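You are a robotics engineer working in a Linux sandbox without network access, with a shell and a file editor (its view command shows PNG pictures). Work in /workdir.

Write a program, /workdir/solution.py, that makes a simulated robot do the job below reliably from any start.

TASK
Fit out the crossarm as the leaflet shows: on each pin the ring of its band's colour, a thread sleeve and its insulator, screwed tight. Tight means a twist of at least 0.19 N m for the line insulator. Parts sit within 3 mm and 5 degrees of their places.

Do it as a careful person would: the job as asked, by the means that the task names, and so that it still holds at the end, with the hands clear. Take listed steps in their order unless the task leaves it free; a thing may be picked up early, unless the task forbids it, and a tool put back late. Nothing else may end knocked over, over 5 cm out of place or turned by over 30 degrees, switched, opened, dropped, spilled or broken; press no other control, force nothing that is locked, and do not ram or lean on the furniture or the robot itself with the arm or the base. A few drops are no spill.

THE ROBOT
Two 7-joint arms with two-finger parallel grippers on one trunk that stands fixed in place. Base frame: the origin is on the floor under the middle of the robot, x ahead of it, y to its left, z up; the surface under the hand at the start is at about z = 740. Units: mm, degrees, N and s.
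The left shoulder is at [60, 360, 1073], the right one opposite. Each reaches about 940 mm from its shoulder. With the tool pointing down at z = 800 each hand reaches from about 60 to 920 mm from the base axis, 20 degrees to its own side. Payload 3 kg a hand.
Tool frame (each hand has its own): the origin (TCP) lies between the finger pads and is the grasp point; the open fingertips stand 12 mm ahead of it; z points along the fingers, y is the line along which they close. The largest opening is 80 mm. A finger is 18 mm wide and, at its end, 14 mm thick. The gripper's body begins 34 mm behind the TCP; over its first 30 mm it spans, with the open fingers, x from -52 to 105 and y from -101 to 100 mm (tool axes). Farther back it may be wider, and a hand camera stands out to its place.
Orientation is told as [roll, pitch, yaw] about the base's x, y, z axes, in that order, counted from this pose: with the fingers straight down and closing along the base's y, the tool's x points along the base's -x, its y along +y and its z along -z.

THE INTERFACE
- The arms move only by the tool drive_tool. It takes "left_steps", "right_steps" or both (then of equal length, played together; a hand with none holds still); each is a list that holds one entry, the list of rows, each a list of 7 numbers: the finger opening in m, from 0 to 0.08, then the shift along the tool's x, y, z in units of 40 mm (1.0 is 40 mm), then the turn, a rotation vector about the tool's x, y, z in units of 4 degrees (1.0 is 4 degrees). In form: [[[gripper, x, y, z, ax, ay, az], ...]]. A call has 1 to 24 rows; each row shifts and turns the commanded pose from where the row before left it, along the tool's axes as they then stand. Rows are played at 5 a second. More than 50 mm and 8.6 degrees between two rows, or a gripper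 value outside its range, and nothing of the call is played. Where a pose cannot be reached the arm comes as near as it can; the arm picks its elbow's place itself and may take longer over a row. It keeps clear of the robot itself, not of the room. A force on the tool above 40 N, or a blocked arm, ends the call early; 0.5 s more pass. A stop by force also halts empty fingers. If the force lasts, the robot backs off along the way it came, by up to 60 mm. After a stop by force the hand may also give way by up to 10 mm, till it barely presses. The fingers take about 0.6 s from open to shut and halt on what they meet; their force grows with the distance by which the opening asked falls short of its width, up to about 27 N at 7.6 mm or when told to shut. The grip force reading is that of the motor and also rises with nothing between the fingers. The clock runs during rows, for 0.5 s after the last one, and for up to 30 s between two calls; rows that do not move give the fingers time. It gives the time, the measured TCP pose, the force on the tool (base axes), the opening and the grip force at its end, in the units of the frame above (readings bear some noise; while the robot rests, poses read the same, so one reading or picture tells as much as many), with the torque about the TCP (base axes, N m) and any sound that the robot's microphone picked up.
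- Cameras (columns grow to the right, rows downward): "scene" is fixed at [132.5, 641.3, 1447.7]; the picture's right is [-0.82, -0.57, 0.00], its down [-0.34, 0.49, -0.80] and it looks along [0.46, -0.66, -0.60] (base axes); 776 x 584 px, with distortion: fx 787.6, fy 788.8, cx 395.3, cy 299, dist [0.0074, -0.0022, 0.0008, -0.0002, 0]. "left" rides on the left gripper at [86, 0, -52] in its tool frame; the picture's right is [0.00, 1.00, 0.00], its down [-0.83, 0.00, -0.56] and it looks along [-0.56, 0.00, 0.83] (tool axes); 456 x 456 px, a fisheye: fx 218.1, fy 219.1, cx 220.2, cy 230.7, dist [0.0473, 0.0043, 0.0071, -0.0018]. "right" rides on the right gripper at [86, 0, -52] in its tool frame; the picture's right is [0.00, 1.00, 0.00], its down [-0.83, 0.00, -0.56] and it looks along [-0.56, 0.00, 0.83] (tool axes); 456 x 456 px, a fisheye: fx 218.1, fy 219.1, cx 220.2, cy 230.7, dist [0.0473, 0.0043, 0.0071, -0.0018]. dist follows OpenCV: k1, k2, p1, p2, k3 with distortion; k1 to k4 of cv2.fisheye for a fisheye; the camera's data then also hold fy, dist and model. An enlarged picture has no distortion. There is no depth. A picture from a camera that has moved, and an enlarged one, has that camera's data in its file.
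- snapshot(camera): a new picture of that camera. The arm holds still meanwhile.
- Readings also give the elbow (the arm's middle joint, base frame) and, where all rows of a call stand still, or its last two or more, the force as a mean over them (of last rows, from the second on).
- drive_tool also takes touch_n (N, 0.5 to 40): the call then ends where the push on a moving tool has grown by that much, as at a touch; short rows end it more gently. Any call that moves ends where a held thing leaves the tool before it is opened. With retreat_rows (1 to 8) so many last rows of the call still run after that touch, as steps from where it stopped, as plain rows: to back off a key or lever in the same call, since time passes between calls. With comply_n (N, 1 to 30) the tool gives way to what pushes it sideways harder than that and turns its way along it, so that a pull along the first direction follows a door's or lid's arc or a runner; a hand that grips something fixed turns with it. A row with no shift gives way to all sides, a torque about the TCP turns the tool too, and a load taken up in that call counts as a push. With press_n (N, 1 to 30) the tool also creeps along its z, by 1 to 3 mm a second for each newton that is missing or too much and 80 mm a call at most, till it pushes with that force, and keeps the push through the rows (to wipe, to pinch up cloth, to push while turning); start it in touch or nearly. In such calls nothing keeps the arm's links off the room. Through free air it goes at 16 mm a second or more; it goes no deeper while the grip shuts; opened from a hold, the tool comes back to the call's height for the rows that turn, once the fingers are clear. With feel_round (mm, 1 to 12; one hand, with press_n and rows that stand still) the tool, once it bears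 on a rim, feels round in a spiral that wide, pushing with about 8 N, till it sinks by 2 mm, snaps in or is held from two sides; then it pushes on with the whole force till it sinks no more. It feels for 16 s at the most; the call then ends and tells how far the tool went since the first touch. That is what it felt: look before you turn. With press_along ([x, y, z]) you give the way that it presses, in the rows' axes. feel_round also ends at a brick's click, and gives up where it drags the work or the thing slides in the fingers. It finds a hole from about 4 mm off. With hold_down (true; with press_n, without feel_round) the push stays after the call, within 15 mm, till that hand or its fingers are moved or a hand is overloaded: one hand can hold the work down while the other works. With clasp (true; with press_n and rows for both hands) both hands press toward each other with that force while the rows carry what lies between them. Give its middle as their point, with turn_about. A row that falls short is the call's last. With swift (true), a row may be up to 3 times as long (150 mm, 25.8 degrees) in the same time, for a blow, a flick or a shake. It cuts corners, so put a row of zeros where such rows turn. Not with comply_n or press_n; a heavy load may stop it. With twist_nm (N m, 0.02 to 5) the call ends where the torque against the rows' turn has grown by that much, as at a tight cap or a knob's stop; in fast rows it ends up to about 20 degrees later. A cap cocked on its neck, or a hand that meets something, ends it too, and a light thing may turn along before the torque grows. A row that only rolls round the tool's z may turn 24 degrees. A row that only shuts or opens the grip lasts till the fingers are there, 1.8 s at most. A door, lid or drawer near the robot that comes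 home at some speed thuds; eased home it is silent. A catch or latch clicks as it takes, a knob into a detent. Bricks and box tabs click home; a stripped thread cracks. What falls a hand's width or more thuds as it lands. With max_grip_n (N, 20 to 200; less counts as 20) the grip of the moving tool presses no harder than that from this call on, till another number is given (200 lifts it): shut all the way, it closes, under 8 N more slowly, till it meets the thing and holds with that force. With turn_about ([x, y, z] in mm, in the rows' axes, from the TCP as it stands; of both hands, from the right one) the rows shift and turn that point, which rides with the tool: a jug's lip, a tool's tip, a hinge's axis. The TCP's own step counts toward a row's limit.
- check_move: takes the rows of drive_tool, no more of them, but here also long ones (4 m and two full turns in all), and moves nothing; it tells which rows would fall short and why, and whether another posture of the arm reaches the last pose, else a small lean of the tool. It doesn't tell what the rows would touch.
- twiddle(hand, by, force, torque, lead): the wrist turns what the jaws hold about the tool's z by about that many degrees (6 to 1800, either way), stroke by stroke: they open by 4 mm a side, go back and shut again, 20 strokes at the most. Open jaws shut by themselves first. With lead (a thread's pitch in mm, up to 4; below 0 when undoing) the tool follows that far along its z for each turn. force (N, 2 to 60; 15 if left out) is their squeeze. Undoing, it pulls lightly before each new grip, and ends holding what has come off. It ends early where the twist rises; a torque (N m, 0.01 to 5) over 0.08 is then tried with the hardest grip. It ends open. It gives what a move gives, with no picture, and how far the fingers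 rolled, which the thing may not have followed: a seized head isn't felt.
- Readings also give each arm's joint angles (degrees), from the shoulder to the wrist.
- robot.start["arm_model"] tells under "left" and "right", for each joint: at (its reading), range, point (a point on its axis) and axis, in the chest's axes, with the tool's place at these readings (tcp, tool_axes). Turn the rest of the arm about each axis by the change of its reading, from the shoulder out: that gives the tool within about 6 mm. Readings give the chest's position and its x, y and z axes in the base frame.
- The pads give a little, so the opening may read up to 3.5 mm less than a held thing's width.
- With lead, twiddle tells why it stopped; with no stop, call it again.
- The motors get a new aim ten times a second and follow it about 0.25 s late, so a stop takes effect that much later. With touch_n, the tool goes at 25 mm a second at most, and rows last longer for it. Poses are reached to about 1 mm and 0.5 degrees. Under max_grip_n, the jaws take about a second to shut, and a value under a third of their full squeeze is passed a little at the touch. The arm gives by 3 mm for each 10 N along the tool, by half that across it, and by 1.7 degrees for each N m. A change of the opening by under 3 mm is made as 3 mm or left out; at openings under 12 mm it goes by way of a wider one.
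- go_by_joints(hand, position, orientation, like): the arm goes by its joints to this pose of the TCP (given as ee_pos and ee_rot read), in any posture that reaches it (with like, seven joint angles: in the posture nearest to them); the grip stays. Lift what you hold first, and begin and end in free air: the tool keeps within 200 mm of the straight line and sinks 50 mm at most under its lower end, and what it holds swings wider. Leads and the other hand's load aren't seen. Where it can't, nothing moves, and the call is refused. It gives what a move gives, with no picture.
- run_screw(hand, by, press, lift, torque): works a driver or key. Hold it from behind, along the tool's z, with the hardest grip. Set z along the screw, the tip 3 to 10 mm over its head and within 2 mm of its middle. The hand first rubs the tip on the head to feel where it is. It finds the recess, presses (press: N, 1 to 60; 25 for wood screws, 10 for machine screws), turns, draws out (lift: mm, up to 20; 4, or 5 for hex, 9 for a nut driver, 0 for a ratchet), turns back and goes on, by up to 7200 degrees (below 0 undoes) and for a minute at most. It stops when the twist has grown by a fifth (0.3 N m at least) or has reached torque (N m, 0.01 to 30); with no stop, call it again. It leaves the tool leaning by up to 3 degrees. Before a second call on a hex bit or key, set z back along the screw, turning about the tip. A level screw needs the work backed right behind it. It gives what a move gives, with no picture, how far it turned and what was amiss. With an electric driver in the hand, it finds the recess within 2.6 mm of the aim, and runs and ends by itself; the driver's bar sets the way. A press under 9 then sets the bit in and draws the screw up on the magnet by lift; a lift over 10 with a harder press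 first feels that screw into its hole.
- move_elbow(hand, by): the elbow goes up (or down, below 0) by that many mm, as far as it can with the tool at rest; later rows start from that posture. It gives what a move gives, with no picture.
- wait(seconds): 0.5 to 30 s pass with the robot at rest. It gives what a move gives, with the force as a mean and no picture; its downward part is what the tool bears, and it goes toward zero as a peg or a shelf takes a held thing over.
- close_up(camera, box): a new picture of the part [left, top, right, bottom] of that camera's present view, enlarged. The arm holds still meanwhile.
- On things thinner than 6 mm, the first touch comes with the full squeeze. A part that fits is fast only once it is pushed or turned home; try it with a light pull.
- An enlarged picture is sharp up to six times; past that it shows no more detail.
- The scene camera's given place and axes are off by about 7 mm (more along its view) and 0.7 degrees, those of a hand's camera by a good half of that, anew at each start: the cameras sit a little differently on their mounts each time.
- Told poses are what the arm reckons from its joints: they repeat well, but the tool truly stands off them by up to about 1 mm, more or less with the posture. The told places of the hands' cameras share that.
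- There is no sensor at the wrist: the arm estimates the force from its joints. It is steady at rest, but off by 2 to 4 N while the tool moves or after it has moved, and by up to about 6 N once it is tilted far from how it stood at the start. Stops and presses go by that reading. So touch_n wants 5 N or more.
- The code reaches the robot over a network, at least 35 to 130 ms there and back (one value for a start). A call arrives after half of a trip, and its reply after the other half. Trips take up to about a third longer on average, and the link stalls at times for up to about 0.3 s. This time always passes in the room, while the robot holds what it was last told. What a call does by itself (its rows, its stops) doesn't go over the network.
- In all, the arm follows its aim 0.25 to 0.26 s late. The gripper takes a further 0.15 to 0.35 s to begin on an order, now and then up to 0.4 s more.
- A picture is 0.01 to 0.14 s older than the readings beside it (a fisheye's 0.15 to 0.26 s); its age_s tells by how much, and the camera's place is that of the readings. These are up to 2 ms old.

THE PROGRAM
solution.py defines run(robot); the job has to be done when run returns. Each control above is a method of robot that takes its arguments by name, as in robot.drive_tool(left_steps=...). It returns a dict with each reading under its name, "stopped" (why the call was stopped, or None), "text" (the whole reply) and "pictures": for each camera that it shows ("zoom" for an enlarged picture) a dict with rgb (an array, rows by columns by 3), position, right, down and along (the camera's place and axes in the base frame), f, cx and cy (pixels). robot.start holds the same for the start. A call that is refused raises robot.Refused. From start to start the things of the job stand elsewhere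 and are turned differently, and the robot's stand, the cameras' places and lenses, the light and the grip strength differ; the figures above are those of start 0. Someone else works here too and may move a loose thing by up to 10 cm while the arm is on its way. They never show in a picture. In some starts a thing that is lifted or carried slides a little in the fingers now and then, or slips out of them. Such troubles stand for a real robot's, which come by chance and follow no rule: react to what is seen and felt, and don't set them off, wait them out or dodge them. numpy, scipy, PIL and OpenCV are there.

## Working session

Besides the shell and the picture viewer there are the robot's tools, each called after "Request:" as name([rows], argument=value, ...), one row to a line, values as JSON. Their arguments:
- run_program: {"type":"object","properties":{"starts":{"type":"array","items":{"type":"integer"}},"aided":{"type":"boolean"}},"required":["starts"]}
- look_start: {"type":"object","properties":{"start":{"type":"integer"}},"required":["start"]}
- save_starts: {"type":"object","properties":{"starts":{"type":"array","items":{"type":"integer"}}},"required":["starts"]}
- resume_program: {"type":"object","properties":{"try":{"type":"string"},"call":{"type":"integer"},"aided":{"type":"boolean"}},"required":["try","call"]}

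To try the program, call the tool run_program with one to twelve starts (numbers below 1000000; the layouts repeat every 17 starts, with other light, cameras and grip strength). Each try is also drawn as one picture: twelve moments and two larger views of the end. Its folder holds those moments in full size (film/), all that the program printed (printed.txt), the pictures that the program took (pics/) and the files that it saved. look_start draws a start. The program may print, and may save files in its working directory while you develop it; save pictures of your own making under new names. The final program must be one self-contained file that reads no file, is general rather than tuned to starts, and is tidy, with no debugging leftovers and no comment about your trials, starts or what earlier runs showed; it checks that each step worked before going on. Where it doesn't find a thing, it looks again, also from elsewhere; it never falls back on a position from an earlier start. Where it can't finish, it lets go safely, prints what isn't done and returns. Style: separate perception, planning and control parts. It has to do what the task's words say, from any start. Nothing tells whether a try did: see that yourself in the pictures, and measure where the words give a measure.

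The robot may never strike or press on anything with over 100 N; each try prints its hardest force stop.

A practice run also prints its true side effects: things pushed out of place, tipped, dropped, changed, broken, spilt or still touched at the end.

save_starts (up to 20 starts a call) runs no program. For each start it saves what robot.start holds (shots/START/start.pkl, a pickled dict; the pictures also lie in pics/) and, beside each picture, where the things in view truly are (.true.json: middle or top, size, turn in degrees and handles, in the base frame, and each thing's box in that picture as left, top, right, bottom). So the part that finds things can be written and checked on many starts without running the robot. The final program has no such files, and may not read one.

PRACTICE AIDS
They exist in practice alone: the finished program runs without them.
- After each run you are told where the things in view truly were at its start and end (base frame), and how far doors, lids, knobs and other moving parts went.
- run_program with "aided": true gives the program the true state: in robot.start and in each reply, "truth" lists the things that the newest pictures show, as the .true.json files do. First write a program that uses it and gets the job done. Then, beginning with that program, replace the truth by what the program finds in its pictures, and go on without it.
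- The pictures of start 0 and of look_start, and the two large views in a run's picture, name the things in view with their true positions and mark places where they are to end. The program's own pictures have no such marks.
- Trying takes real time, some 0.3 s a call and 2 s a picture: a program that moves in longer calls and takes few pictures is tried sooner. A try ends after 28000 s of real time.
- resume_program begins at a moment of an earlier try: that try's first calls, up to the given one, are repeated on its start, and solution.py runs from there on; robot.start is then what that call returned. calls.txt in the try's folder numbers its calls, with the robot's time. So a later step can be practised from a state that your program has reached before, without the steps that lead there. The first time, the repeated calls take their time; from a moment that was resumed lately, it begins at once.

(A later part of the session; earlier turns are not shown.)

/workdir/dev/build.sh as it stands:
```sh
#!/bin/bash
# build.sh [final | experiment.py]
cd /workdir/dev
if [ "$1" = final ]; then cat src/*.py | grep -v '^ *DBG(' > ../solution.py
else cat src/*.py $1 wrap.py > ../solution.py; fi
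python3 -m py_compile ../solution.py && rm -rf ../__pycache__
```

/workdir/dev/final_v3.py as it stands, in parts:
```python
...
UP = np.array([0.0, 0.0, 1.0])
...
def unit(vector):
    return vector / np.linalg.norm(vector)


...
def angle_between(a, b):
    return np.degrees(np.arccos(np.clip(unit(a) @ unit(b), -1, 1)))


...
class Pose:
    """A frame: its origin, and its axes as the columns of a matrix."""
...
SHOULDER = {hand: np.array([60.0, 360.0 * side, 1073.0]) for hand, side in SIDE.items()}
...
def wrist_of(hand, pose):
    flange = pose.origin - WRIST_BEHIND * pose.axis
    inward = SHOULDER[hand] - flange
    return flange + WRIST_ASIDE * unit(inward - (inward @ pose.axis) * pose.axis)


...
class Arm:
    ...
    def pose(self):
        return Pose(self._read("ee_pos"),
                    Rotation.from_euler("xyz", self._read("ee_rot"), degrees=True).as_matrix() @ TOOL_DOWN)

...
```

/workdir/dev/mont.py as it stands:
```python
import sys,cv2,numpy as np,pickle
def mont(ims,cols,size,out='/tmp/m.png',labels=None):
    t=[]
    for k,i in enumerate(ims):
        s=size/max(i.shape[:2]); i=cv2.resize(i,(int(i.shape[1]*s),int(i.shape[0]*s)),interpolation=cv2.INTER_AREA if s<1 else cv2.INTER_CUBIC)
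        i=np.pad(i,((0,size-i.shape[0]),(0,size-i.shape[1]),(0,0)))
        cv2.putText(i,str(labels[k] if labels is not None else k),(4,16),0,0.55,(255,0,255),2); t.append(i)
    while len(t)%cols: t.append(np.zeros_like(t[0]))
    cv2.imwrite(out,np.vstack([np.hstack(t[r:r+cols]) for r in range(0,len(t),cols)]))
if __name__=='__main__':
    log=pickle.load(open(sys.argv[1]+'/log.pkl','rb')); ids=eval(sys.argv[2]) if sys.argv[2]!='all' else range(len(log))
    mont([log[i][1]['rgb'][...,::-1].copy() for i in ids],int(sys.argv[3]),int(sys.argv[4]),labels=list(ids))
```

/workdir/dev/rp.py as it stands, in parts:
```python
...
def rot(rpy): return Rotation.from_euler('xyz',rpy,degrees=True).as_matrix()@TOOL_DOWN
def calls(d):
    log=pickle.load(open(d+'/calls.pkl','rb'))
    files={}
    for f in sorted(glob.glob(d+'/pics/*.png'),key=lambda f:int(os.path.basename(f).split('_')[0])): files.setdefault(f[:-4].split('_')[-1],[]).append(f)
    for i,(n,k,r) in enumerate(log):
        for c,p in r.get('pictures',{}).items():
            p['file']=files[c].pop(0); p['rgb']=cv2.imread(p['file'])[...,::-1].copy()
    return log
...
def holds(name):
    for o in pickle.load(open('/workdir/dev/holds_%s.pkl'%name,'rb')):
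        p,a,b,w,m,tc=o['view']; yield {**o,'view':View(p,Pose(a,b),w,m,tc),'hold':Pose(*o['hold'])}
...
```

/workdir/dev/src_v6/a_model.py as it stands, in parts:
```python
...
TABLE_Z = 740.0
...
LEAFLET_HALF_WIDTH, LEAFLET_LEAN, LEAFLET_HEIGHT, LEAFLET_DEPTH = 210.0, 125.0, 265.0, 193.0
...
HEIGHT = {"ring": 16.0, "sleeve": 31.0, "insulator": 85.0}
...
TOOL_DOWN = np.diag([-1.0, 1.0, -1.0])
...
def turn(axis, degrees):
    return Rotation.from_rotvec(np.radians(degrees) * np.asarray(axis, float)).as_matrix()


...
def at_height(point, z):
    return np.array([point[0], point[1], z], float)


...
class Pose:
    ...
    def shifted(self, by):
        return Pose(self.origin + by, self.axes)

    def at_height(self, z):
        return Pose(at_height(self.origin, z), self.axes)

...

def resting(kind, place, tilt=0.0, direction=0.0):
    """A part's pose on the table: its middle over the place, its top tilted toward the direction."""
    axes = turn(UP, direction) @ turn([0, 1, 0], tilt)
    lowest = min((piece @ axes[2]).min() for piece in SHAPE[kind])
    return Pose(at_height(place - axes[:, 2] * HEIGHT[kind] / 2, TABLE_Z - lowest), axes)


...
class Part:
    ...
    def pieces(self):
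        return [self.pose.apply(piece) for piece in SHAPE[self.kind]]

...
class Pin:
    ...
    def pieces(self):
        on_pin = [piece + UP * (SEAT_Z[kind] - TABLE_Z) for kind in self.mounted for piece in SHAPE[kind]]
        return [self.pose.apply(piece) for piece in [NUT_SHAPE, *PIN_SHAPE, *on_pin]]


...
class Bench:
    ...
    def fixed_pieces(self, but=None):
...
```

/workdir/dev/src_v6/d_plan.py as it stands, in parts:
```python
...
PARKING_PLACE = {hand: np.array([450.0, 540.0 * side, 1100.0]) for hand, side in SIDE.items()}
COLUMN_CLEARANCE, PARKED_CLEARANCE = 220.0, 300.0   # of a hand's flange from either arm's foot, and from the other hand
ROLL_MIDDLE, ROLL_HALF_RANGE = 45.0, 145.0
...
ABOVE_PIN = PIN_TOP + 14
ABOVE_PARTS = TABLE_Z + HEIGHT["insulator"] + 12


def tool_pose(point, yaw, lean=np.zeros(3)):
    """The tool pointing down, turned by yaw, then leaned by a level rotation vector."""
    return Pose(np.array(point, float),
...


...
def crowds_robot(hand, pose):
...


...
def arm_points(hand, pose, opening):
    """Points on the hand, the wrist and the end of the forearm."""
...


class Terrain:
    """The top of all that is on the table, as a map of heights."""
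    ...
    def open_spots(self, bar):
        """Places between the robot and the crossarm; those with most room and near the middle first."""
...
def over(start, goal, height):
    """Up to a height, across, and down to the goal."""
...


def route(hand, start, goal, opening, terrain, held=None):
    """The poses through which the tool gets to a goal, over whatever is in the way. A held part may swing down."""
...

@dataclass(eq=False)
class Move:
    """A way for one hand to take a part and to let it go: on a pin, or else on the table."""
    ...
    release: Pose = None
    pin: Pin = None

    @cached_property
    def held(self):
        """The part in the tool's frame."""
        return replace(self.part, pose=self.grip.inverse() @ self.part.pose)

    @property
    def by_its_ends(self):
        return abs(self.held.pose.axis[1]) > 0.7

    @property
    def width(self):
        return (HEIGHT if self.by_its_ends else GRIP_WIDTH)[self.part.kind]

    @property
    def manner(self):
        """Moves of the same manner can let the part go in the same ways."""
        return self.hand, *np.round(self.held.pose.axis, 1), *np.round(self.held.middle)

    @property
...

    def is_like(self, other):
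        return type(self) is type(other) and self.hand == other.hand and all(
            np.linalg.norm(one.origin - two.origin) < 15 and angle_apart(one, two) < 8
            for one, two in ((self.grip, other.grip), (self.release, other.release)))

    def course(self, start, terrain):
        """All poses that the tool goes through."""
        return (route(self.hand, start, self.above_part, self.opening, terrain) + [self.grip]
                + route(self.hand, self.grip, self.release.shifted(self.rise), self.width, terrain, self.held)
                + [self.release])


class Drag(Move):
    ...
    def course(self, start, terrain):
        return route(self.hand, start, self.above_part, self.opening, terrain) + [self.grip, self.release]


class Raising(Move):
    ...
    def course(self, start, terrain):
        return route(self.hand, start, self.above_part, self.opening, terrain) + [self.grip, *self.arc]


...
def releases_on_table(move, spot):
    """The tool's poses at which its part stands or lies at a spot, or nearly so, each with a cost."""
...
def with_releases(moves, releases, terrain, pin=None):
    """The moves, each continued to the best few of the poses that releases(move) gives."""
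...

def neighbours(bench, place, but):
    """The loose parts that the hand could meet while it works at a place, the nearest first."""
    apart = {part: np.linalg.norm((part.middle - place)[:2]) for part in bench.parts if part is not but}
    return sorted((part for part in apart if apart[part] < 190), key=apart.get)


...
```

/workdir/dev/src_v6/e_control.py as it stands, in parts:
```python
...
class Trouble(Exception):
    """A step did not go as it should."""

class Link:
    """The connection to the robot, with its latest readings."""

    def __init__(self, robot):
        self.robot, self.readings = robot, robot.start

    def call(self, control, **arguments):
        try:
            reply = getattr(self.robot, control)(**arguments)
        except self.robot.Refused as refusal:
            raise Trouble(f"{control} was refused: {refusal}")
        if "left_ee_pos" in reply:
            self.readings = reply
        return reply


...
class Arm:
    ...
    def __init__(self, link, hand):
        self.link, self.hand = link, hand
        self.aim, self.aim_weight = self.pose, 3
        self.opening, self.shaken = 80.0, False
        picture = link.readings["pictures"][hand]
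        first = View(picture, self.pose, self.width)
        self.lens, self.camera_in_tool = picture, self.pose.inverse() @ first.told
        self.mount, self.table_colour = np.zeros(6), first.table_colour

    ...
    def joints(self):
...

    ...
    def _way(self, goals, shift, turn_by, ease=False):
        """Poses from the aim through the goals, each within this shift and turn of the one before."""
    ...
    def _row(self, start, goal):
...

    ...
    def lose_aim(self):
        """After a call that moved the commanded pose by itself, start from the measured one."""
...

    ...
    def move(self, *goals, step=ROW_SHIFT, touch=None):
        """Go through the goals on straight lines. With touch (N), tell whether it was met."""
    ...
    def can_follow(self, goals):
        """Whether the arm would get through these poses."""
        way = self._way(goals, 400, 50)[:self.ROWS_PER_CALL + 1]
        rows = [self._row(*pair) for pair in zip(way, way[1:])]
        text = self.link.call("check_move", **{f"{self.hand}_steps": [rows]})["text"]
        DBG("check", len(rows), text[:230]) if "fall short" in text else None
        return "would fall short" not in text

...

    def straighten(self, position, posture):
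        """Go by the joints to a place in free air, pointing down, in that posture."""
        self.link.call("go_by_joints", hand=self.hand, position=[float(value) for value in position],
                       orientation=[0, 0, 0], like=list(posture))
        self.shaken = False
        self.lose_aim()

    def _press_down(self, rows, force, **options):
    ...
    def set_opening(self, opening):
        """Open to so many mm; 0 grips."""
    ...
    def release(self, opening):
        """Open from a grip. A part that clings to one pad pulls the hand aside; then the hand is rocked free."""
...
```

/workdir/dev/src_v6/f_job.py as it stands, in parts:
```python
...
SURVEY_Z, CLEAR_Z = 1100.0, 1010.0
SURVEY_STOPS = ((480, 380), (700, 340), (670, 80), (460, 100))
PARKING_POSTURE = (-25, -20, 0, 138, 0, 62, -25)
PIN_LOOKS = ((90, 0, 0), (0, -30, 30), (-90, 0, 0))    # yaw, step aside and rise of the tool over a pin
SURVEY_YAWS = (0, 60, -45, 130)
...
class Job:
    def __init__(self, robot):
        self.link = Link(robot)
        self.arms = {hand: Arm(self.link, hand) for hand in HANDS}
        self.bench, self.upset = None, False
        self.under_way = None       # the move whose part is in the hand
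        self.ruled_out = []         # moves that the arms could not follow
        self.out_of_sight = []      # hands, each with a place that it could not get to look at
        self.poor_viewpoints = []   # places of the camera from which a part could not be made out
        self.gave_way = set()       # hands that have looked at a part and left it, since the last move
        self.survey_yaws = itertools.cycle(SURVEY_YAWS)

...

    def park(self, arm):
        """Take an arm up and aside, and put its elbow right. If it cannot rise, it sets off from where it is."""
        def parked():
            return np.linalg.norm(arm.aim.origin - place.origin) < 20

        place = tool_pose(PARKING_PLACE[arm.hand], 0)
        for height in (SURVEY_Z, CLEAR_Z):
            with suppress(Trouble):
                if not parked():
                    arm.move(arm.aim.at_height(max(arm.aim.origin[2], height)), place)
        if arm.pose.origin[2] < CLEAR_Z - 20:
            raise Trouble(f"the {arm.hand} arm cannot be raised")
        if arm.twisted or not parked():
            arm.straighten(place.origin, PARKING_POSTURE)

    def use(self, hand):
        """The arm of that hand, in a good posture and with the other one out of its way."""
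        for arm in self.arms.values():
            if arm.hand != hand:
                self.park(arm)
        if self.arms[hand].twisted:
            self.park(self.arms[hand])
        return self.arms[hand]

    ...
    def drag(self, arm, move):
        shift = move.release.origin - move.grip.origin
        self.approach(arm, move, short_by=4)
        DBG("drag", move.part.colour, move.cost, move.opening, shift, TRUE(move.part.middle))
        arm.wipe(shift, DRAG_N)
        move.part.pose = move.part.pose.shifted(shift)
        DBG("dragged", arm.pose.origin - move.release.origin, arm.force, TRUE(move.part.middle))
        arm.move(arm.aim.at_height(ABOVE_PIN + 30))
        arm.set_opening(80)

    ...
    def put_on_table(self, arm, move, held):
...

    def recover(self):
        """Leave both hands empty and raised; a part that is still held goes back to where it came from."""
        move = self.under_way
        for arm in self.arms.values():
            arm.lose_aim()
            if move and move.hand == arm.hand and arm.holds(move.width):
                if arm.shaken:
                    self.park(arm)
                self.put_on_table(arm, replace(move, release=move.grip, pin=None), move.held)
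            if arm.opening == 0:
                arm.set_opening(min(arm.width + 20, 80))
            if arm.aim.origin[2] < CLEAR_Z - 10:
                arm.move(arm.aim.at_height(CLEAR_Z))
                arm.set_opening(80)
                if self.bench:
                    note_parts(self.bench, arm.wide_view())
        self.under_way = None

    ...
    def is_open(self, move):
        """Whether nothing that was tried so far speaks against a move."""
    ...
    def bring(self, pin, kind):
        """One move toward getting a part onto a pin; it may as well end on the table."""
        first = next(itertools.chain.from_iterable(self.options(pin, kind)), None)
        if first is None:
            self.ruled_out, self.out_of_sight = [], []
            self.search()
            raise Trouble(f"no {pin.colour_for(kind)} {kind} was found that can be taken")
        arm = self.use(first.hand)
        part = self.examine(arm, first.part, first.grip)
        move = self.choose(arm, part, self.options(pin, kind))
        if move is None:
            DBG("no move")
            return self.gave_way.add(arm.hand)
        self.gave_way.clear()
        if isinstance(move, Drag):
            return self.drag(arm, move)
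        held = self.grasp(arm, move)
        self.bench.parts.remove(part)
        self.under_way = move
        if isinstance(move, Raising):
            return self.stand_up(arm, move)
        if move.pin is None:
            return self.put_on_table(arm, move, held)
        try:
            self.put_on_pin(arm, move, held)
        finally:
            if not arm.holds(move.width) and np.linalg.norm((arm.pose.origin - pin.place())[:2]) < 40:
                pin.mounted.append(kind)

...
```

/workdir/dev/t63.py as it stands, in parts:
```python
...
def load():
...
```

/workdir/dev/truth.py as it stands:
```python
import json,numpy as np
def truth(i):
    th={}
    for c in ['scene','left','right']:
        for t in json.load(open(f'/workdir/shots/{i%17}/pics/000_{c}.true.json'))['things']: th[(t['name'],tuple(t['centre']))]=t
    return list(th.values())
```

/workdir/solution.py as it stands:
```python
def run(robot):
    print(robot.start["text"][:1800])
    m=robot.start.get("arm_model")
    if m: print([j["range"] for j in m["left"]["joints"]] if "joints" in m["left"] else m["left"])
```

```bash
cd /workdir/dev; cp final_v3.py ../solution.py; cat > t70.py <<'E'
from rp import *
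rows=[]
for d in sorted(glob.glob('/workdir/runs/0*')):
    if not os.path.exists(d+'/calls.pkl'): continue
    try: log=pickle.load(open(d+'/calls.pkl','rb'))
    except Exception as e: continue
    for i,(n,k,r) in enumerate(log):
        if n!='drive_tool' or 'left_ee_pos' not in r: continue
        h='left' if 'left_steps' in k else 'right'
        rows.append((os.path.basename(d),i,h,np.array(r[h+'_ee_pos']),rot(r[h+'_ee_rot']),np.array(r[h+'_joint angles']),'out of reach' in r['text'], r['stopped']))
pickle.dump(rows,open('joints.pkl','wb')); print(len(rows))
E
python3 t70.py
cat > t71.py <<'E'
from rp import *
rows=pickle.load(open('joints.pkl','rb'))
UPPER,FORE=326.6,392.8
def forearm(hand,pose):
    w=wrist_of(hand,pose); r=w-SHOULDER[hand]; L=np.linalg.norm(r); u=r/L
    up=unit(UP-(UP@u)*u)
    a=np.arccos(np.clip((L*L+FORE**2-UPPER**2)/(2*L*FORE),-1,1))-np.radians(12.1)
    f=u*np.cos(a)-up*np.sin(a)
    under=-(u*np.sin(a)+up*np.cos(a))
    return f,under,np.cross(f,under)
def bend(hand,pose):
    f,under,side=forearm(hand,pose); z=pose.axis
    return angle_between(f,z), np.degrees(np.arctan2(z@side,z@under))
if __name__=='__main__':
  last=None
  for d,i,h,p,R,q,oor,st in rows:
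    P=Pose(p,R); lean=angle_between(P.axis,-UP)
    if (lean>55 or q[5]<5 or abs(q[4])>100) and int(d[:3])>=21:
        key=(d,h,tuple((q/25).round()))
        if key==last: continue
        last=key
        print(d,i,h[0],p.round().astype(int),'lean %3d'%lean,q.round().astype(int),'model',np.round(bend(h,P)).astype(int),'OOR'*oor,(st or '')[:30])
E
python3 t71.py | cut -c1-150 | awk '!s[$1" "int($2/12)]++' | head -90
```

```text
22052
021_start1 148 l [497 247 762] lean   9 [  22   25  -11  147  -32    0 -121] model [23 13]  
022_start10 136 l [519 234 767] lean  10 [ 20  26  -6 145 -10   0  25] model [24  7]  
022_start11 68 l [370 130 757] lean   0 [ 36  20   0 155  -3   4 -36] model [28  1]  
022_start11 362 r [ 573 -387  857] lean  29 [ 48  24 -41 135 112  10 -96] model [ 7 16]  
022_start12 146 l [569 219 858] lean  29 [ 57  25 -47 144 -41 -14  60] model [13 41]  
022_start12 169 l [582 123 761] lean  20 [ 33  36 -13 126 -49   0  72] model [22 24]  
022_start13 83 l [534 403 757] lean  10 [ -9  28   7 143  24   0 -42] model [23 -9]  
022_start14 97 l [519 168 859] lean  30 [ 45  16 -21 153   1 -18  11] model [ 7 39]  
022_start14 150 l [528  92 761] lean  19 [ 49  35 -23 133 -40  -4  73] model [21 31]  
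022_start8 111 l [560 412 858] lean  19 [-17  13  11 149   2  -2  -9] model [23 -6]  
022_start8 153 l [556 206 762] lean  19 [ 32  35 -24 130 -78  -9  94] model [14 26]  
023_start11 119 r [ 494 -304  777] lean  56 [  5  30  19 136 -82  68 -16] model [ 66 -65]  
023_start11 121 r [ 494 -305  955] lean  56 [  3   0  23 144 -64  66 -40] model [ 77 -57]  
023_start11 203 r [512 -28 862] lean  52 [   3   25   40  133 -111   51  -35] model [ 38 -91]  
023_start11 204 r [517 -21 780] lean  55 [  10   39   34  127 -121   60  -32] model [  41 -102]  
023_start11 233 r [509  -6 858] lean  40 [  17   22   22  129 -101   30  -54] model [ 28 -71]  
023_start11 240 r [617  12 873] lean  50 [-30  63  58 117 -44   0 -33] model [36 75]  stopped in row 4 (right hand):
023_start11 290 r [ 614 -186  916] lean  48 [-60  50  65 137 -35  -3 -39] model [37 75]  
023_start11 305 r [ 572 -388  857] lean  29 [ -8  17   2 150  -8 -18   2] model [ 7 16]  
023_start11 341 r [ 625 -376  916] lean  60 [  2  46  12  79 -37 110 -26] model [127 -36]  
023_start11 393 l [581 151 970] lean  61 [  18    6   -4  136  101   44 -107] model [ 45 -89]  
023_start11 457 r [ 573 -232  958] lean  34 [-18   3  23 142 -74   2 -66] model [ 19 -21]  
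023_start11 490 r [ 429 -128  767] lean  20 [  -2   27   25  141 -113   15  118] model [  9 -60]  
023_start11 493 r [ 542 -159  972] lean  55 [ -7   0  38 142 -92  43  14] model [ 48 -78]  
023_start11 528 l [370   4 806] lean  33 [  15   23   35  139  104   10 -147] model [ 24 -78]  stopped in row 20 (left hand):
023_start11 610 r [ 620 -180  902] lean  54 [   8   17    5  129  102   36 -138] model [39 87]  stopped in row 22 (right hand)
023_start19 77 l [527 421 808] lean  53 [  10   19  -10  145 -132   39  -12] model [ 38 131]  
023_start19 105 l [494 173 776] lean  57 [  55   29  -19  140 -109   44  -11] model [ 49 105]  
023_start19 277 l [569 271 970] lean  38 [ 33   0 -32 142 -94   3 -48] model [16 39]  
023_start20 82 l [453 171 786] lean  60 [ 44  28   0 137 -76  62 -16] model [69 66]  
023_start20 84 l [453 171 954] lean  59 [ 43   1   2 144 -67  69 -37] model [79 59]  
023_start20 167 l [462 312 777] lean  60 [ 18  26   8 145 -91  63 -10] model [62 79]  
023_start20 169 l [462 312 953] lean  59 [ 18  -7   9 155 -74  62 -38] model [71 66]  
023_start20 245 l [556 173 915] lean  46 [-61  40  68 149 -19 -11 -50] model [ 31 -80]  
023_start20 252 l [566 176 924] lean  50 [-65  46  71 148 -21  -9 -49] model [ 36 -83]  
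023_start20 267 r [442  89 778] lean  56 [ 40  53  29  96 -72  88 -28] model [ 87 -50]  
023_start20 295 r [370  -1 857] lean  35 [-26  33  57 153 -33  -9 -35] model [28 69]  
023_start20 310 r [ 490 -223  861] lean  34 [   5    8    8  145 -129   11    9] model [  12 -106]  
023_start20 313 r [ 493 -257  954] lean  49 [   4  -10    6  151 -144   13  -28] model [  18 -137]  
023_start20 337 r [ 477 -260  857] lean  20 [ 14   7 -12 154 -73  -1  74] model [ 18 -15]  
023_start20 366 l [476 152 857] lean  30 [ -15   14   33  141 -123    7  118] model [ 6 64]  
023_start20 391 r [568 -37 917] lean  50 [-42  50  68 136  -9  -3 -60] model [38 75]  
023_start20 397 r [568 -37 875] lean  50 [-38  55  62 134 -11  -6 -63] model [37 81]  stopped in row 16 (right hand)
023_start21 131 r [ 502 -220  862] lean  42 [  15    8    4  147 -112   27   -7] model [ 28 -94]  
023_start21 132 r [ 544 -219  784] lean  58 [  21   26    3  140 -132   49  -13] model [  42 -131]  
023_start21 155 r [ 577 -230  758] lean  10 [ 11  32   2 134  -8   4   6] model [28  0]  
023_start21 192 l [568 117 860] lean  45 [  27   20    1  131 -104   29  -37] model [31 84]  
023_start21 240 l [556 101 772] lean  48 [  43   33  -11  125 -112   31  -25] model [ 34 100]  
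023_start21 270 l [557 135 857] lean  39 [ -19   25   46  134 -105   39  -53] model [28 74]  
023_start21 276 l [618  27 874] lean  50 [-38  66  61 120 -50   5 -32] model [ 39 -74]  stopped in row 16 (left hand):
023_start21 384 l [661 476 971] lean  56 [-38  42  20  80  29  98 -62] model [120 -43]  
023_start21 491 r [ 497 -133  912] lean  45 [  16    5    9  140 -149   12  -20] model [  15 -145]  
023_start21 492 r [ 504 -141  830] lean  48 [  16   17   10  141 -161   27  -14] model [  29 -168]  
023_start21 527 r [ 462 -190  858] lean  19 [  6   8  27 155  59  -4 -60] model [18 12]  
023_start21 528 r [ 460 -190  764] lean  19 [-17  38  46 150  49 -28 -64] model [ 4 60]  
024_start11 119 r [ 493 -304  777] lean  56 [  4  30  20 136 -82  68 -16] model [ 65 -65]  
024_start11 121 r [ 494 -305  954] lean  56 [  2   0  24 144 -64  66 -39] model [ 77 -56]  
024_start11 168 r [370  -6 772] lean   9 [ 24  26  19 145 -14   4 -36] model [28 14]  stopped in row 20 (right hand)
024_start11 203 r [512 -28 863] lean  52 [  17   21   26  132 -108   45  -33] model [ 38 -91]  
024_start11 204 r [516 -20 779] lean  55 [  20   36   24  127 -119   55  -29] model [  41 -103]  
024_start11 238 r [613  19 916] lean  79 [-80 -79 123 113  69 -26  19] model [  49 -122]  
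024_start11 311 r [ 613 -187  918] lean  48 [-60  46  71 140   7  -4 -74] model [37 74]  
024_start11 327 r [ 572 -388  857] lean  30 [ -6  17   0 150 -10 -18   5] model [ 7 16]  
024_start11 363 r [ 624 -378  916] lean  58 [  1  45  12  81 -36 109 -27] model [126 -34]  
024_start11 391 r [502 -11 858] lean  40 [ -10   31   52  131 -103   46  -54] model [ 32 -68]  
024_start11 592 l [324 -75 809] lean  73 [-60 -79 121  89   9  95 -56] model [123  40]  
024_start19 68 l [552 248 774] lean  59 [  43   30  -23  140 -154   43    6] model [ 39 163]  
024_start19 91 l [565 261 858] lean  19 [ 20  15  -4 144  36   1 -34] model [23 -5]  
024_start19 217 l [496 -28 776] lean  57 [ 77  43 -25 116 -72  43 -33] model [60 74]  
024_start19 245 r [490 -29 856] lean  29 [-10  27  37 142 -33  -8 -10] model [21 45]  
024_start22 134 l [614 236 780] lean  58 [ 84  77 -57 136   8 -27 -99] model [ 38 124]  
024_start22 188 l [588  21 820] lean  54 [ -30   59   57  117 -164   24  -68] model [  23 -168]  
024_start22 238 r [ 583 -237  865] lean  38 [   9   16    2  134 -105   19  -11] model [ 22 -76]  
024_start22 241 r [ 575 -285  954] lean  47 [  10    1   -3  142 -110   20  -52] model [ 23 -85]  
024_start22 270 r [ 664 -235  918] lean  70 [ -20   22   26  127  122   41 -157] model [ 42 119]  
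024_start22 277 r [ 664 -235  874] lean  70 [ -21   28   25  125  124   42 -163] model [ 43 123]  stopped in row 16 (right hand)
024_start22 291 r [ 575 -468  865] lean  37 [ -27   21   12  150   -5  -28 -138] model [  5 128]  
024_start22 410 r [ 544 -230  820] lean  56 [ 17  29  14 127 -74  68 -27] model [ 71 -60]  
024_start23 203 l [622 316 917] lean  58 [  6  47  12  76 -33 112 -24] model [130  31]  
024_start23 204 l [624 315 915] lean  59 [  7  48  12  74 -34 114 -23] model [131  32]  
024_start23 220 l [492 132 906] lean  49 [ -69   58   80  148 -144   32  -91] model [  23 -168]  
024_start23 252 l [505 145 857] lean  29 [  -2   15   22  140 -103   13  114] model [16 55]  
024_start23 452 r [ 505 -236  914] lean  46 [  17   -1   -2  150 -126   21  -36] model [  22 -114]  
025_start34 131 l [529  74 858] lean  50 [  63   21  -30  132 -122   22  -24] model [ 28 110]  
025_start34 132 l [530  74 762] lean  50 [  59   36  -23  126 -132   26   -8] model [ 31 125]  
025_start34 209 r [521 -33 759] lean  29 [   5   39   26  122 -112   24  118] model [ 14 -68]  
025_start34 256 l [ 566 -134  916] lean  60 [ 72  50 -21  78 -44  74 -58] model [94 57]  
025_start34 404 l [368  25 765] lean  29 [  28   26   20  138  108   13 -153] model [ 22 -81]  
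025_start34 408 l [366 -85 809] lean  73 [ 83  71 -28  62  -8 117 -34] model [141  36]  
025_start35 157 l [496 248 762] lean  10 [  22   25  -12  147  -34    0 -119] model [23 14]  
```

```bash
cd /workdir/dev; grep -n "go_by_joints" ../runs/072_start304/calls.txt | head -3; cat > exp_unwind.py <<'E'
def fk(robot,hand,q):
    m=robot.start["arm_model"][hand]
    pose=Pose(np.array(m["tcp"]),np.array(m["tool_axes"]).T)
    for point,axis,change in list(zip(np.array(m["point"]),m["axis"],q-np.array(m["at"])))[::-1]:
        pose=Pose(point,turn(axis,change))@Pose(-point)@pose
    return Pose(np.array(robot.start["chest position"]),np.array(robot.start["chest axes"]).T)@pose
def run(robot):
    print([k for k in robot.start])
    q=np.array(robot.start["left_joint angles"]); print(robot.start["left_ee_pos"],robot.start["left_ee_rot"],q)
    p=fk(robot,"left",q); print(p.origin, Rotation.from_matrix(p.axes@TOOL_DOWN).as_euler("xyz",degrees=True))
    goal=np.array(PARKING_POSTURE,float)
    n=int(np.ceil(np.abs(goal-q).max()/30))
    for s in np.linspace(0,1,n+1)[1:]:
        t=q+s*(goal-q); p=fk(robot,"left",t)
        try:
            r=robot.go_by_joints(hand="left",position=p.origin.tolist(),orientation=Rotation.from_matrix(p.axes@TOOL_DOWN).as_euler("xyz",degrees=True).tolist(),like=t.tolist())
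            print(t.round(),p.origin.round(),r["left_ee_pos"],np.round(r["left_joint angles"]),r["stopped"],r["time_s"],r["left_grip_width"])
        except robot.Refused as e: print(t.round(),p.origin.round(),"refused",e)
E
./build.sh exp_unwind.py
```

```text
153:153 278.2 s go_by_joints
```

Request:
resume_program(try="072_start304", call=300)

```text
start 304: the program ran to its end; ended at 473 s after 6 calls; force stops 0; side effects: arm sleeve1 is still touched; picture: runs/074_start304/film.png
truly, at the start (base frame, mm): phase ring middle [536.0, 34.0, 748.0], turned -81.0 degrees; thread sleeve middle [464.0, 65.0, 755.0], turned 87.0 degrees; phase ring middle [448.0, 225.0, 748.0], turned 50.0 degrees; thread sleeve middle [545.0, 122.0, 755.0], turned 51.0 degrees; phase ring middle [541.0, -79.0, 748.0], turned 31.0 degrees; thread sleeve middle [489.0, -252.0, 755.0], turned -137.0 degrees; phase ring middle [684.0, 29.0, 748.0], turned -1.0 degrees; thread sleeve middle [514.0, -137.0, 755.0], turned -5.0 degrees; line insulator middle [691.0, 339.0, 782.0], turned 145.0 degrees; line insulator middle [749.0, -87.0, 782.0], turned 105.0 degrees; line insulator middle [740.0, -294.0, 782.0], turned -37.0 degrees; line insulator middle [720.0, 112.0, 782.0], turned -79.0 degrees
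truly, at the end (base frame, mm): phase ring middle [620.0, 320.0, 806.0], turned -135.0 degrees; thread sleeve middle [451.0, 543.0, 1069.0], turned -103.0 degrees; phase ring middle [620.0, 119.0, 806.0], turned 35.0 degrees; thread sleeve middle [620.0, 320.0, 867.0], turned 5.0 degrees; phase ring middle [621.0, -80.0, 806.0], turned 105.0 degrees; thread sleeve middle [489.0, -252.0, 755.0], turned -137.0 degrees; phase ring middle [620.0, -281.0, 806.0], turned 42.0 degrees; thread sleeve middle [514.0, -137.0, 755.0], turned -5.0 degrees; line insulator middle [691.0, 339.0, 782.0], turned 145.0 degrees; line insulator middle [749.0, -87.0, 782.0], turned 105.0 degrees; line insulator middle [740.0, -294.0, 782.0], turned -37.0 degrees; line insulator middle [720.0, 112.0, 782.0], turned -79.0 degrees
['stopped', 'text', 'time_s', 'left_ee_pos', 'left_ee_rot', 'left_contact_force', 'left_moment', 'left_grip_width', 'left_grasp_force', 'left_joint angles', 'left_elbow', 'left hand out of reach, approached as far as the arm can', 'right_ee_pos', 'right_ee_rot', 'right_contact_force', 'right_moment', 'right_grip_width', 'right_grasp_force', 'right_joint angles', 'right_elbow', "left joints allow a turn about the tool's z of", 'chest position', 'chest axes', 'pictures', 'arm_model']
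[497.4, 328.8, 1097.2] [2.5, -39.5, -34.7] [-141.5   15.2  134.6  128.9 -154.8  -32.7  119.5]
[ 497.9237102   328.54549119 1097.59911526] [  2.49878453 -39.57681731 -34.65006878]
[-122.    9.  112.  130. -129.  -17.   95.] [ 575.  332. 1070.] [575.2, 331.5, 1070.4] [-118.   10.  109.  130. -133.  -17.   99.] None 465.6 19.6
[-103.    3.   90.  132. -103.   -1.   71.] [ 629.  397. 1046.] [628.5, 396.8, 1046.4] [-102.    3.   89.  132. -103.   -2.   71.] None 467.0 19.6
[-83.  -2.  67. 133. -77.  15.  47.] [ 631.  491. 1045.] [631.2, 491.0, 1044.9] [-80.  -2.  64. 133. -78.  15.  47.] None 468.4 19.6
[-64.  -8.  45. 135. -52.  30.  23.] [ 583.  567. 1066.] [582.2, 567.9, 1065.1] [-66.  -8.  46. 135. -51.  30.  23.] None 469.8 19.6
[-44. -14.  22. 136. -26.  46.  -1.] [ 511.  588. 1081.] [509.8, 588.3, 1080.1] [-44. -14.  22. 137. -26.  46.  -1.] None 471.3 19.6
[-25. -20.   0. 138.   0.  62. -25.] [ 455.  544. 1084.] [454.1, 543.8, 1084.5] [-24. -20.  -1. 138.  -0.  62. -25.] None 472.8 19.6
```

```bash
cd /workdir/dev; python3 - <<'E'
def sub(p,old,new):
    s=open(p).read(); assert s.count(old)==1,(p,old,s.count(old)); open(p,'w').write(s.replace(old,new))

sub('src/a_model.py','''def resting(kind, place''','''class Chain:
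    """An arm's joints, as the robot describes them at the start."""

    def __init__(self, start, hand):
        model = start["arm_model"][hand]
        self.chest = Pose(np.array(start["chest position"]), np.transpose(start["chest axes"]))
        self.tcp = Pose(np.array(model["tcp"]), np.transpose(model["tool_axes"]))
        self.joints = list(zip(np.array(model["point"]), model["axis"], model["at"]))
        self.limits = np.transpose(np.add(model["range"], (3, -3)))

    def tool(self, posture):
        """The tool's pose at these joint angles."""
        pose = self.chest
        for (point, axis, at), angle in zip(self.joints, posture):
            pose = pose @ Pose(point, turn(axis, angle - at)) @ Pose(-point)
        return pose @ self.tcp


def resting(kind, place''')

sub('src/d_plan.py','''COLUMN_CLEARANCE, PARKED''','''PARKING_POSTURE = np.array([-25.0, -20, 0, 138, 0, 62, -25])
COLUMN_CLEARANCE, PARKED''')
sub('src/d_plan.py','''ABOVE_PARTS = TABLE_Z + HEIGHT["insulator"] + 12
''','''ABOVE_PARTS = TABLE_Z + HEIGHT["insulator"] + 12
ABOVE_ALL = TABLE_Z + LEAFLET_HEIGHT + 25
''')
sub('src/d_plan.py','''@dataclass(eq=False)
class Move:''','''def unwinding(hand, chain, posture):
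    """Postures in short steps from any posture to the parking one: the hand goes up first, then across."""
    def step(share):
        def residuals(angles):
            tool = chain.tool(angles)
            lowest = arm_points(hand, tool, 80)[:, 2].min()
            return np.r_[(tool.origin - place)[:2] / 2, min(lowest - ABOVE_ALL, 0), angles - even]

        even, place = posture + share * (PARKING_POSTURE - posture), start + share * (PARKING_PLACE[hand] - start)
        return least_squares(residuals, np.clip(even, *chain.limits), bounds=chain.limits, max_nfev=30).x

    start = chain.tool(posture).origin
    size = max(np.abs(PARKING_POSTURE - posture).max() / 30, np.linalg.norm(PARKING_PLACE[hand] - start) / 200)
    return [step(share) for share in np.linspace(0, 1, 2 + int(size))[:-1]]


@dataclass(eq=False)
class Move:''')

sub('src/e_control.py','''        self.link, self.hand = link, hand
''','''        self.link, self.hand, self.chain = link, hand, Chain(link.readings, hand)
''')
sub('src/e_control.py','''        way = self._way(goals, 400, 50)[:self.ROWS_PER_CALL + 1]
        rows = [self._row(*pair) for pair in zip(way, way[1:])]
''','''        for turn_by in (15, 20, 30, 50):
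            way = self._way(goals, 400, turn_by)
            if len(way) <= self.ROWS_PER_CALL + 1:
                break
        rows = [self._row(*pair) for pair in zip(way, way[1:])][:self.ROWS_PER_CALL]
''')
sub('src/e_control.py','''    def straighten(self, position, posture):
        """Go by the joints to a place in free air, pointing down, in that posture."""
        self.link.call("go_by_joints", hand=self.hand, position=[float(value) for value in position],
                       orientation=[0, 0, 0], like=list(posture))
        self.shaken = False
        self.lose_aim()
''','''    def _go_by_joints(self, pose, posture):
        angles = Rotation.from_matrix(pose.axes @ TOOL_DOWN).as_euler("xyz", degrees=True)
        reply = self.link.call("go_by_joints", hand=self.hand, position=pose.origin.tolist(),
                               orientation=angles.tolist(), like=posture.tolist())
        self.lose_aim()
        DBG("joints", self.hand, self.pose.origin, self.joints, reply["stopped"])
        if reply["stopped"]:
            raise Trouble(reply["stopped"])

    def unwind(self):
        """Go by the joints to the parking place and posture."""
        for posture in unwinding(self.hand, self.chain, self.joints):
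            if np.abs(posture - self.joints).max() > 4:
                self._go_by_joints(self.chain.tool(posture), posture)
        self._go_by_joints(tool_pose(PARKING_PLACE[self.hand], 0), PARKING_POSTURE)
        self.shaken = False
''')

sub('src/f_job.py','''PARKING_POSTURE = (-25, -20, 0, 138, 0, 62, -25)
''','')
s=open('src/f_job.py').read()
a=s.index('    def park(self'); b=s.index('    def use(self')
s=s[:a]+'''    def park(self, arm):
        """Take an arm up and aside, and put its elbow right. One that has failed to follow goes by its joints."""
        def parked():
            return np.linalg.norm(arm.aim.origin - PARKING_PLACE[arm.hand]) < 20

        with suppress(Trouble):
            if not arm.shaken and not parked():
                arm.move(*over(arm.aim, tool_pose(PARKING_PLACE[arm.hand], 0), arm.aim.origin[2]))
            elif arm.aim.origin[2] < ABOVE_PIN:
                arm.move(arm.aim.at_height(ABOVE_PIN))
        if arm.twisted or not parked():
            arm.unwind()

'''+s[b:]
open('src/f_job.py','w').write(s)
E
grep -n "straighten\|CLEAR_Z\|SURVEY_Z" src/*.py
```

```text
src/f_job.py:5:SURVEY_Z, CLEAR_Z = 1100.0, 1010.0
src/f_job.py:67:                arm.move(*over(arm.aim, tool_pose([x, y * SIDE[hand], SURVEY_Z], -yaw * SIDE[hand]), SURVEY_Z))
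src/f_job.py:298:            if arm.aim.origin[2] < CLEAR_Z - 10:
src/f_job.py:299:                arm.move(arm.aim.at_height(CLEAR_Z))
```

```bash
cd /workdir/dev; python3 - <<'E'
def sub(p,old,new):
    s=open(p).read(); assert s.count(old)==1,(p,old,s.count(old)); open(p,'w').write(s.replace(old,new))
p='src/f_job.py'
sub(p,'''            elif arm.aim.origin[2] < ABOVE_PIN:
                arm.move(arm.aim.at_height(ABOVE_PIN))
        if arm.twisted''','''            elif arm.aim.origin[2] < CLEAR_Z:
                arm.move(arm.aim.at_height(CLEAR_Z))
        if not arm.shaken and arm.pose.origin[2] < CLEAR_Z - 20:
            raise Trouble(f"something holds the {arm.hand} arm down")
        if arm.twisted''')
sub(p,'''# the move whose part is in the hand''','''# the move that is being made''')
sub(p,'''        move.part.pose = move.part.pose.shifted(shift)
''','''        move.part.pose, self.under_way = move.part.pose.shifted(shift), None
''')
sub(p,'''        self.gave_way.clear()
''','''        self.gave_way.clear()
        self.under_way = move
''')
sub(p,'''        self.bench.parts.remove(part)
        self.under_way = move
''','''        self.bench.parts.remove(part)
''')
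s=open(p).read()
a=s.index('    def recover(self'); b=s.index('            if arm.aim.origin[2] < CLEAR_Z - 10')
s=s[:a]+'''    def put_back(self, arm, move):
        """Put a held part where it came from or, if the arm cannot get there, on an open spot."""
        terrain = Terrain(self.bench.fixed_pieces())
        ways = ways_to_put_back(self.bench, move)
        self.under_way = next((way for way in ways if self.is_open(way)
                               and arm.can_follow(way.carry(arm.aim, terrain))), move.undone)
        self.put_on_table(arm, self.under_way, move.held)

    def recover(self):
        """Leave both hands empty and raised. A move on which an arm fell short is not made again."""
        for arm in self.arms.values():
            move = self.under_way if self.under_way and self.under_way.hand == arm.hand else None
            arm.lose_aim()
            if arm.opening == 0 and not (move and arm.holds(move.width)):
                arm.set_opening(min(arm.width + 20, 80))
            if arm.shaken:
                self.ruled_out += [move] if move else []
                self.park(arm)
            if arm.opening == 0:
                self.put_back(arm, move)
'''+s[b:]
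open(p,'w').write(s)

p='src/d_plan.py'
sub(p,'''    def course(self, start, terrain):
        """All poses that the tool goes through."""
        return (route(self.hand, start, self.above_part, self.opening, terrain) + [self.grip]
                + route(self.hand, self.grip, self.release.shifted(self.rise), self.width, terrain, self.held)
                + [self.release])
''','''    def reach(self, start, terrain):
        return route(self.hand, start, self.above_part, self.opening, terrain) + [self.grip]

    def carry(self, start, terrain):
        return route(self.hand, start, self.release.shifted(self.rise), self.width, terrain, self.held) + [self.release]

    def course(self, start, terrain):
        """All poses that the tool goes through."""
        return self.reach(start, terrain) + self.carry(self.grip, terrain)
''')
sub(p,'''        return route(self.hand, start, self.above_part, self.opening, terrain) + [self.grip, self.release]
''','''        return self.reach(start, terrain) + [self.release]
''')
sub(p,'''        return route(self.hand, start, self.above_part, self.opening, terrain) + [self.grip, *self.arc]
''','''        return self.reach(start, terrain) + self.arc
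''')
sub(p,'''    def is_like(self, other):''','''    @property
    def undone(self):
        """The move that lets the part go where it was taken."""
        return Move(self.hand, self.part, self.grip, self.opening, release=self.grip)

    def is_like(self, other):''')
sub(p,'''def neighbours(bench''','''def ways_to_put_back(bench, move):
    """Moves that get a held part out of the hand: at the place that it came from, or else on open spots."""
    yield move.undone
    terrain = Terrain(bench.pieces())
    for spot in terrain.open_spots(bench.bar):
        yield from with_releases([move.undone], lambda move: releases_on_table(move, spot), terrain)


def neighbours(bench''')
E
sed -n '/def park/,/def use/p;/def put_back/,/# ---- the steps/p' src/f_job.py
cat > t72.py <<'E'
from rp import *
import time
rows=pickle.load(open('joints.pkl','rb'))
st=pickle.load(open(sorted(glob.glob('/workdir/shots/*/start.pkl'))[0],'rb'))
ch={h:Chain(st,h) for h in HANDS}
err=[np.linalg.norm(ch[h].tool(q).origin-p) for d,i,h,p,R,q,oor,s in rows[::50]]; print(np.percentile(err,[50,95,100]))
sel=[r for r in rows if (r[6] or abs(r[5][4])>110 or abs(r[5][2])>65)]
print(len(sel)); rng=np.random.default_rng(0)
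extra=[('304',0,'left',None,None,np.array(q),0,0) for q in ([0.6,32.5,9.9,104.6,-123.7,-31.3,36.5],[-141.5,15.2,134.6,128.9,-154.8,-32.7,119.5])]
for d,i,h,p,R,q,oor,s in extra+[sel[k] for k in rng.choice(len(sel),30,replace=False)]:
    t=time.time(); W=[q]+unwinding(h,ch[h],q)+[PARKING_POSTURE]; t=time.time()-t
    low=[];dev=[]
    for a,b in zip(W[1:],W[2:]):
        low+=[arm_points(h,ch[h].tool(a+u*(b-a)),80)[:,2].min() for u in np.linspace(0,1,6)]
    first=[ch[h].tool(W[0]+u*(W[1]-W[0])).origin-ch[h].tool(q).origin for u in np.linspace(0,1,6)]
    print(d,i,h[0],q.round().astype(int),len(W),'t%.1f'%t,'first side %.0f up %.0f'%(np.linalg.norm(np.array(first)[:,:2],axis=1).max(),first[-1][2]),'low %.0f'%min(low),'hop %.0f'%np.abs(np.diff(W,axis=0)).max(),'crowds',sum(crowds_robot(h,ch[h].tool(w)) for w in W))
E
python3 t72.py
```

```text
    def park(self, arm):
        """Take an arm up and aside, and put its elbow right. One that has failed to follow goes by its joints."""
        def parked():
            return np.linalg.norm(arm.aim.origin - PARKING_PLACE[arm.hand]) < 20

        with suppress(Trouble):
            if not arm.shaken and not parked():
                arm.move(*over(arm.aim, tool_pose(PARKING_PLACE[arm.hand], 0), arm.aim.origin[2]))
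            elif arm.aim.origin[2] < CLEAR_Z:
                arm.move(arm.aim.at_height(CLEAR_Z))
        if not arm.shaken and arm.pose.origin[2] < CLEAR_Z - 20:
            raise Trouble(f"something holds the {arm.hand} arm down")
        if arm.twisted or not parked():
            arm.unwind()

    def use(self, hand):
    def put_back(self, arm, move):
        """Put a held part where it came from or, if the arm cannot get there, on an open spot."""
        terrain = Terrain(self.bench.fixed_pieces())
        ways = ways_to_put_back(self.bench, move)
        self.under_way = next((way for way in ways if self.is_open(way)
                               and arm.can_follow(way.carry(arm.aim, terrain))), move.undone)
        self.put_on_table(arm, self.under_way, move.held)

    def recover(self):
        """Leave both hands empty and raised. A move on which an arm fell short is not made again."""
        for arm in self.arms.values():
            move = self.under_way if self.under_way and self.under_way.hand == arm.hand else None
            arm.lose_aim()
            if arm.opening == 0 and not (move and arm.holds(move.width)):
                arm.set_opening(min(arm.width + 20, 80))
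            if arm.shaken:
                self.ruled_out += [move] if move else []
                self.park(arm)
            if arm.opening == 0:
                self.put_back(arm, move)
            if arm.aim.origin[2] < CLEAR_Z - 10:
                arm.move(arm.aim.at_height(CLEAR_Z))
                arm.set_opening(80)
                if self.bench:
                    note_parts(self.bench, arm.wide_view())
        self.under_way = None

    # ---- the steps
[0.589 1.121 1.612]
922
304 0 l [   1   32   10  105 -124  -31   36] 7 t0.1 first side 13 up 158 low 1027 hop 35 crowds 0
304 0 l [-142   15  135  129 -155  -33  120] 8 t0.2 first side 1 up -11 low 940 hop 57 crowds 0
025_start42 194 l [-56  29  65 135  -4  15 -55] 5 t0.1 first side 38 up 116 low 973 hop 38 crowds 0
041_start52 116 r [-95 -22 113 126  28  48 -64] 6 t0.1 first side 22 up 101 low 1008 hop 30 crowds 0
024_start22 193 l [-36  82  74 104 -72  24 -20] 6 t0.1 first side 9 up 175 low 950 hop 48 crowds 0
024_start11 261 r [-99 -53 133 109  57  55   5] 7 t0.1 first side 41 up 306 low 995 hop 35 crowds 0
032_start53 305 l [-62  -9 113 142  15  36 -51] 6 t0.1 first side 34 up 143 low 950 hop 45 crowds 0
017_start0 173 r [-106  -23  130  123   25   45  -68] 7 t0.1 first side 16 up 126 low 1010 hop 31 crowds 0
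049_start201 300 r [-93 -43 121 112  46  54 -64] 7 t0.1 first side 19 up 154 low 1020 hop 25 crowds 0
023_start21 249 l [-142   40  126  135  -32   74    2] 7 t0.1 first side 0 up 0 low 1002 hop 30 crowds 0
047_start116 187 l [-52  26  67 143  -3   7 -50] 5 t0.1 first side 64 up 130 low 974 hop 38 crowds 0
023_start11 394 l [   8   16  -10  135  114   74 -152] 7 t0.1 first side 12 up 182 low 1025 hop 26 crowds 0
024_start23 245 l [-44  27  68 135 -40  41 -97] 5 t0.1 first side 39 up 160 low 1016 hop 29 crowds 0
014_start5 251 l [ 133  -99  -54  108  -87  127 -209] 9 t0.2 first side 0 up 13 low 1072 hop 29 crowds 0
047_start120 305 l [ -96  -50  133   79   17   59 -109] 7 t0.1 first side 4 up 89 low 1024 hop 30 crowds 0
014_start3 364 r [ 122  -54  -90   90  -54   90 -108] 7 t0.1 first side 0 up 0 low 1072 hop 32 crowds 0
042_start57 120 r [-71  44  70 134 -44  19 -27] 5 t0.1 first side 26 up 140 low 936 hop 51 crowds 0
024_start11 243 r [-76 -84 119 115  65 -22  28] 6 t0.2 first side 13 up 234 low 1028 hop 34 crowds 0
014_start3 418 r [ 124  -40 -102   92  -40   81   71] 7 t0.1 first side 0 up 0 low 1072 hop 31 crowds 0
024_start11 262 r [-88 -37 117 111  43  66  13] 6 t0.1 first side 12 up 127 low 1021 hop 31 crowds 0
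032_start48 131 r [-56  26  71 130 -35  46 -22] 5 t0.1 first side 27 up 119 low 999 hop 32 crowds 0
014_start5 263 l [ 133  -99  -54  108  -87  127 -209] 9 t0.2 first side 0 up 13 low 1072 hop 29 crowds 0
014_start3 781 r [164 -68 -92  86 -68  89  -6] 9 t0.1 first side 2 up 35 low 1030 hop 29 crowds 0
024_start22 274 r [ -20   22   26  127  122   41 -158] 7 t0.1 first side 18 up 202 low 1027 hop 27 crowds 0
014_start3 546 r [152 -61 -88  81 -61  96 -15] 8 t0.1 first side 0 up 0 low 1072 hop 32 crowds 0
024_start22 188 l [ -30   59   57  117 -164   24  -68] 8 t0.2 first side 26 up 253 low 1001 hop 31 crowds 0
024_start11 685 r [-136   42  128  137  -25   75   -7] 7 t0.1 first side 0 up 0 low 996 hop 31 crowds 0
042_start58 194 r [-118  -34  139  114   31   44  -58] 7 t0.1 first side 18 up 175 low 1015 hop 31 crowds 0
013_start3 196 l [-56 -33  72 165  13  32  90] 6 t0.1 first side 31 up 150 low 1024 hop 30 crowds 0
023_start21 272 l [ -13   41   39  128 -119   46  -43] 6 t0.1 first side 48 up 305 low 1022 hop 42 crowds 0
014_start3 445 l [122 -47 -95  91 -47  86  29] 7 t0.1 first side 0 up 0 low 1072 hop 31 crowds 0
044_start108 315 l [-125   58  119  133  -48   87   15] 6 t0.1 first side 0 up 0 low 988 hop 39 crowds 0
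```

```bash
cd /workdir/dev; python3 - <<'E'
def sub(p,old,new):
    s=open(p).read(); assert s.count(old)==1,(p,old,s.count(old)); open(p,'w').write(s.replace(old,new))
p='src/f_job.py'
sub(p,'''            if arm.shaken:
                self.ruled_out += [move] if move else []
                self.park(arm)
''','''            if arm.shaken:
                if move:
                    self.ruled_out.append(move)
                self.park(arm)
''')
p='src/e_control.py'
sub(p,'''class Link:''','''class Refusal(Trouble):
    """The robot did not take a call, and nothing has moved."""


class Link:''')
sub(p,'''raise Trouble(f"{control} was refused''','''raise Refusal(f"{control} was refused''')
sub(p,'''                self._go_by_joints(self.chain.tool(posture), posture)
''','''                with suppress(Refusal):
                    self._go_by_joints(self.chain.tool(posture), posture)
''')
E
./build.sh
```

```text
(no output)
```

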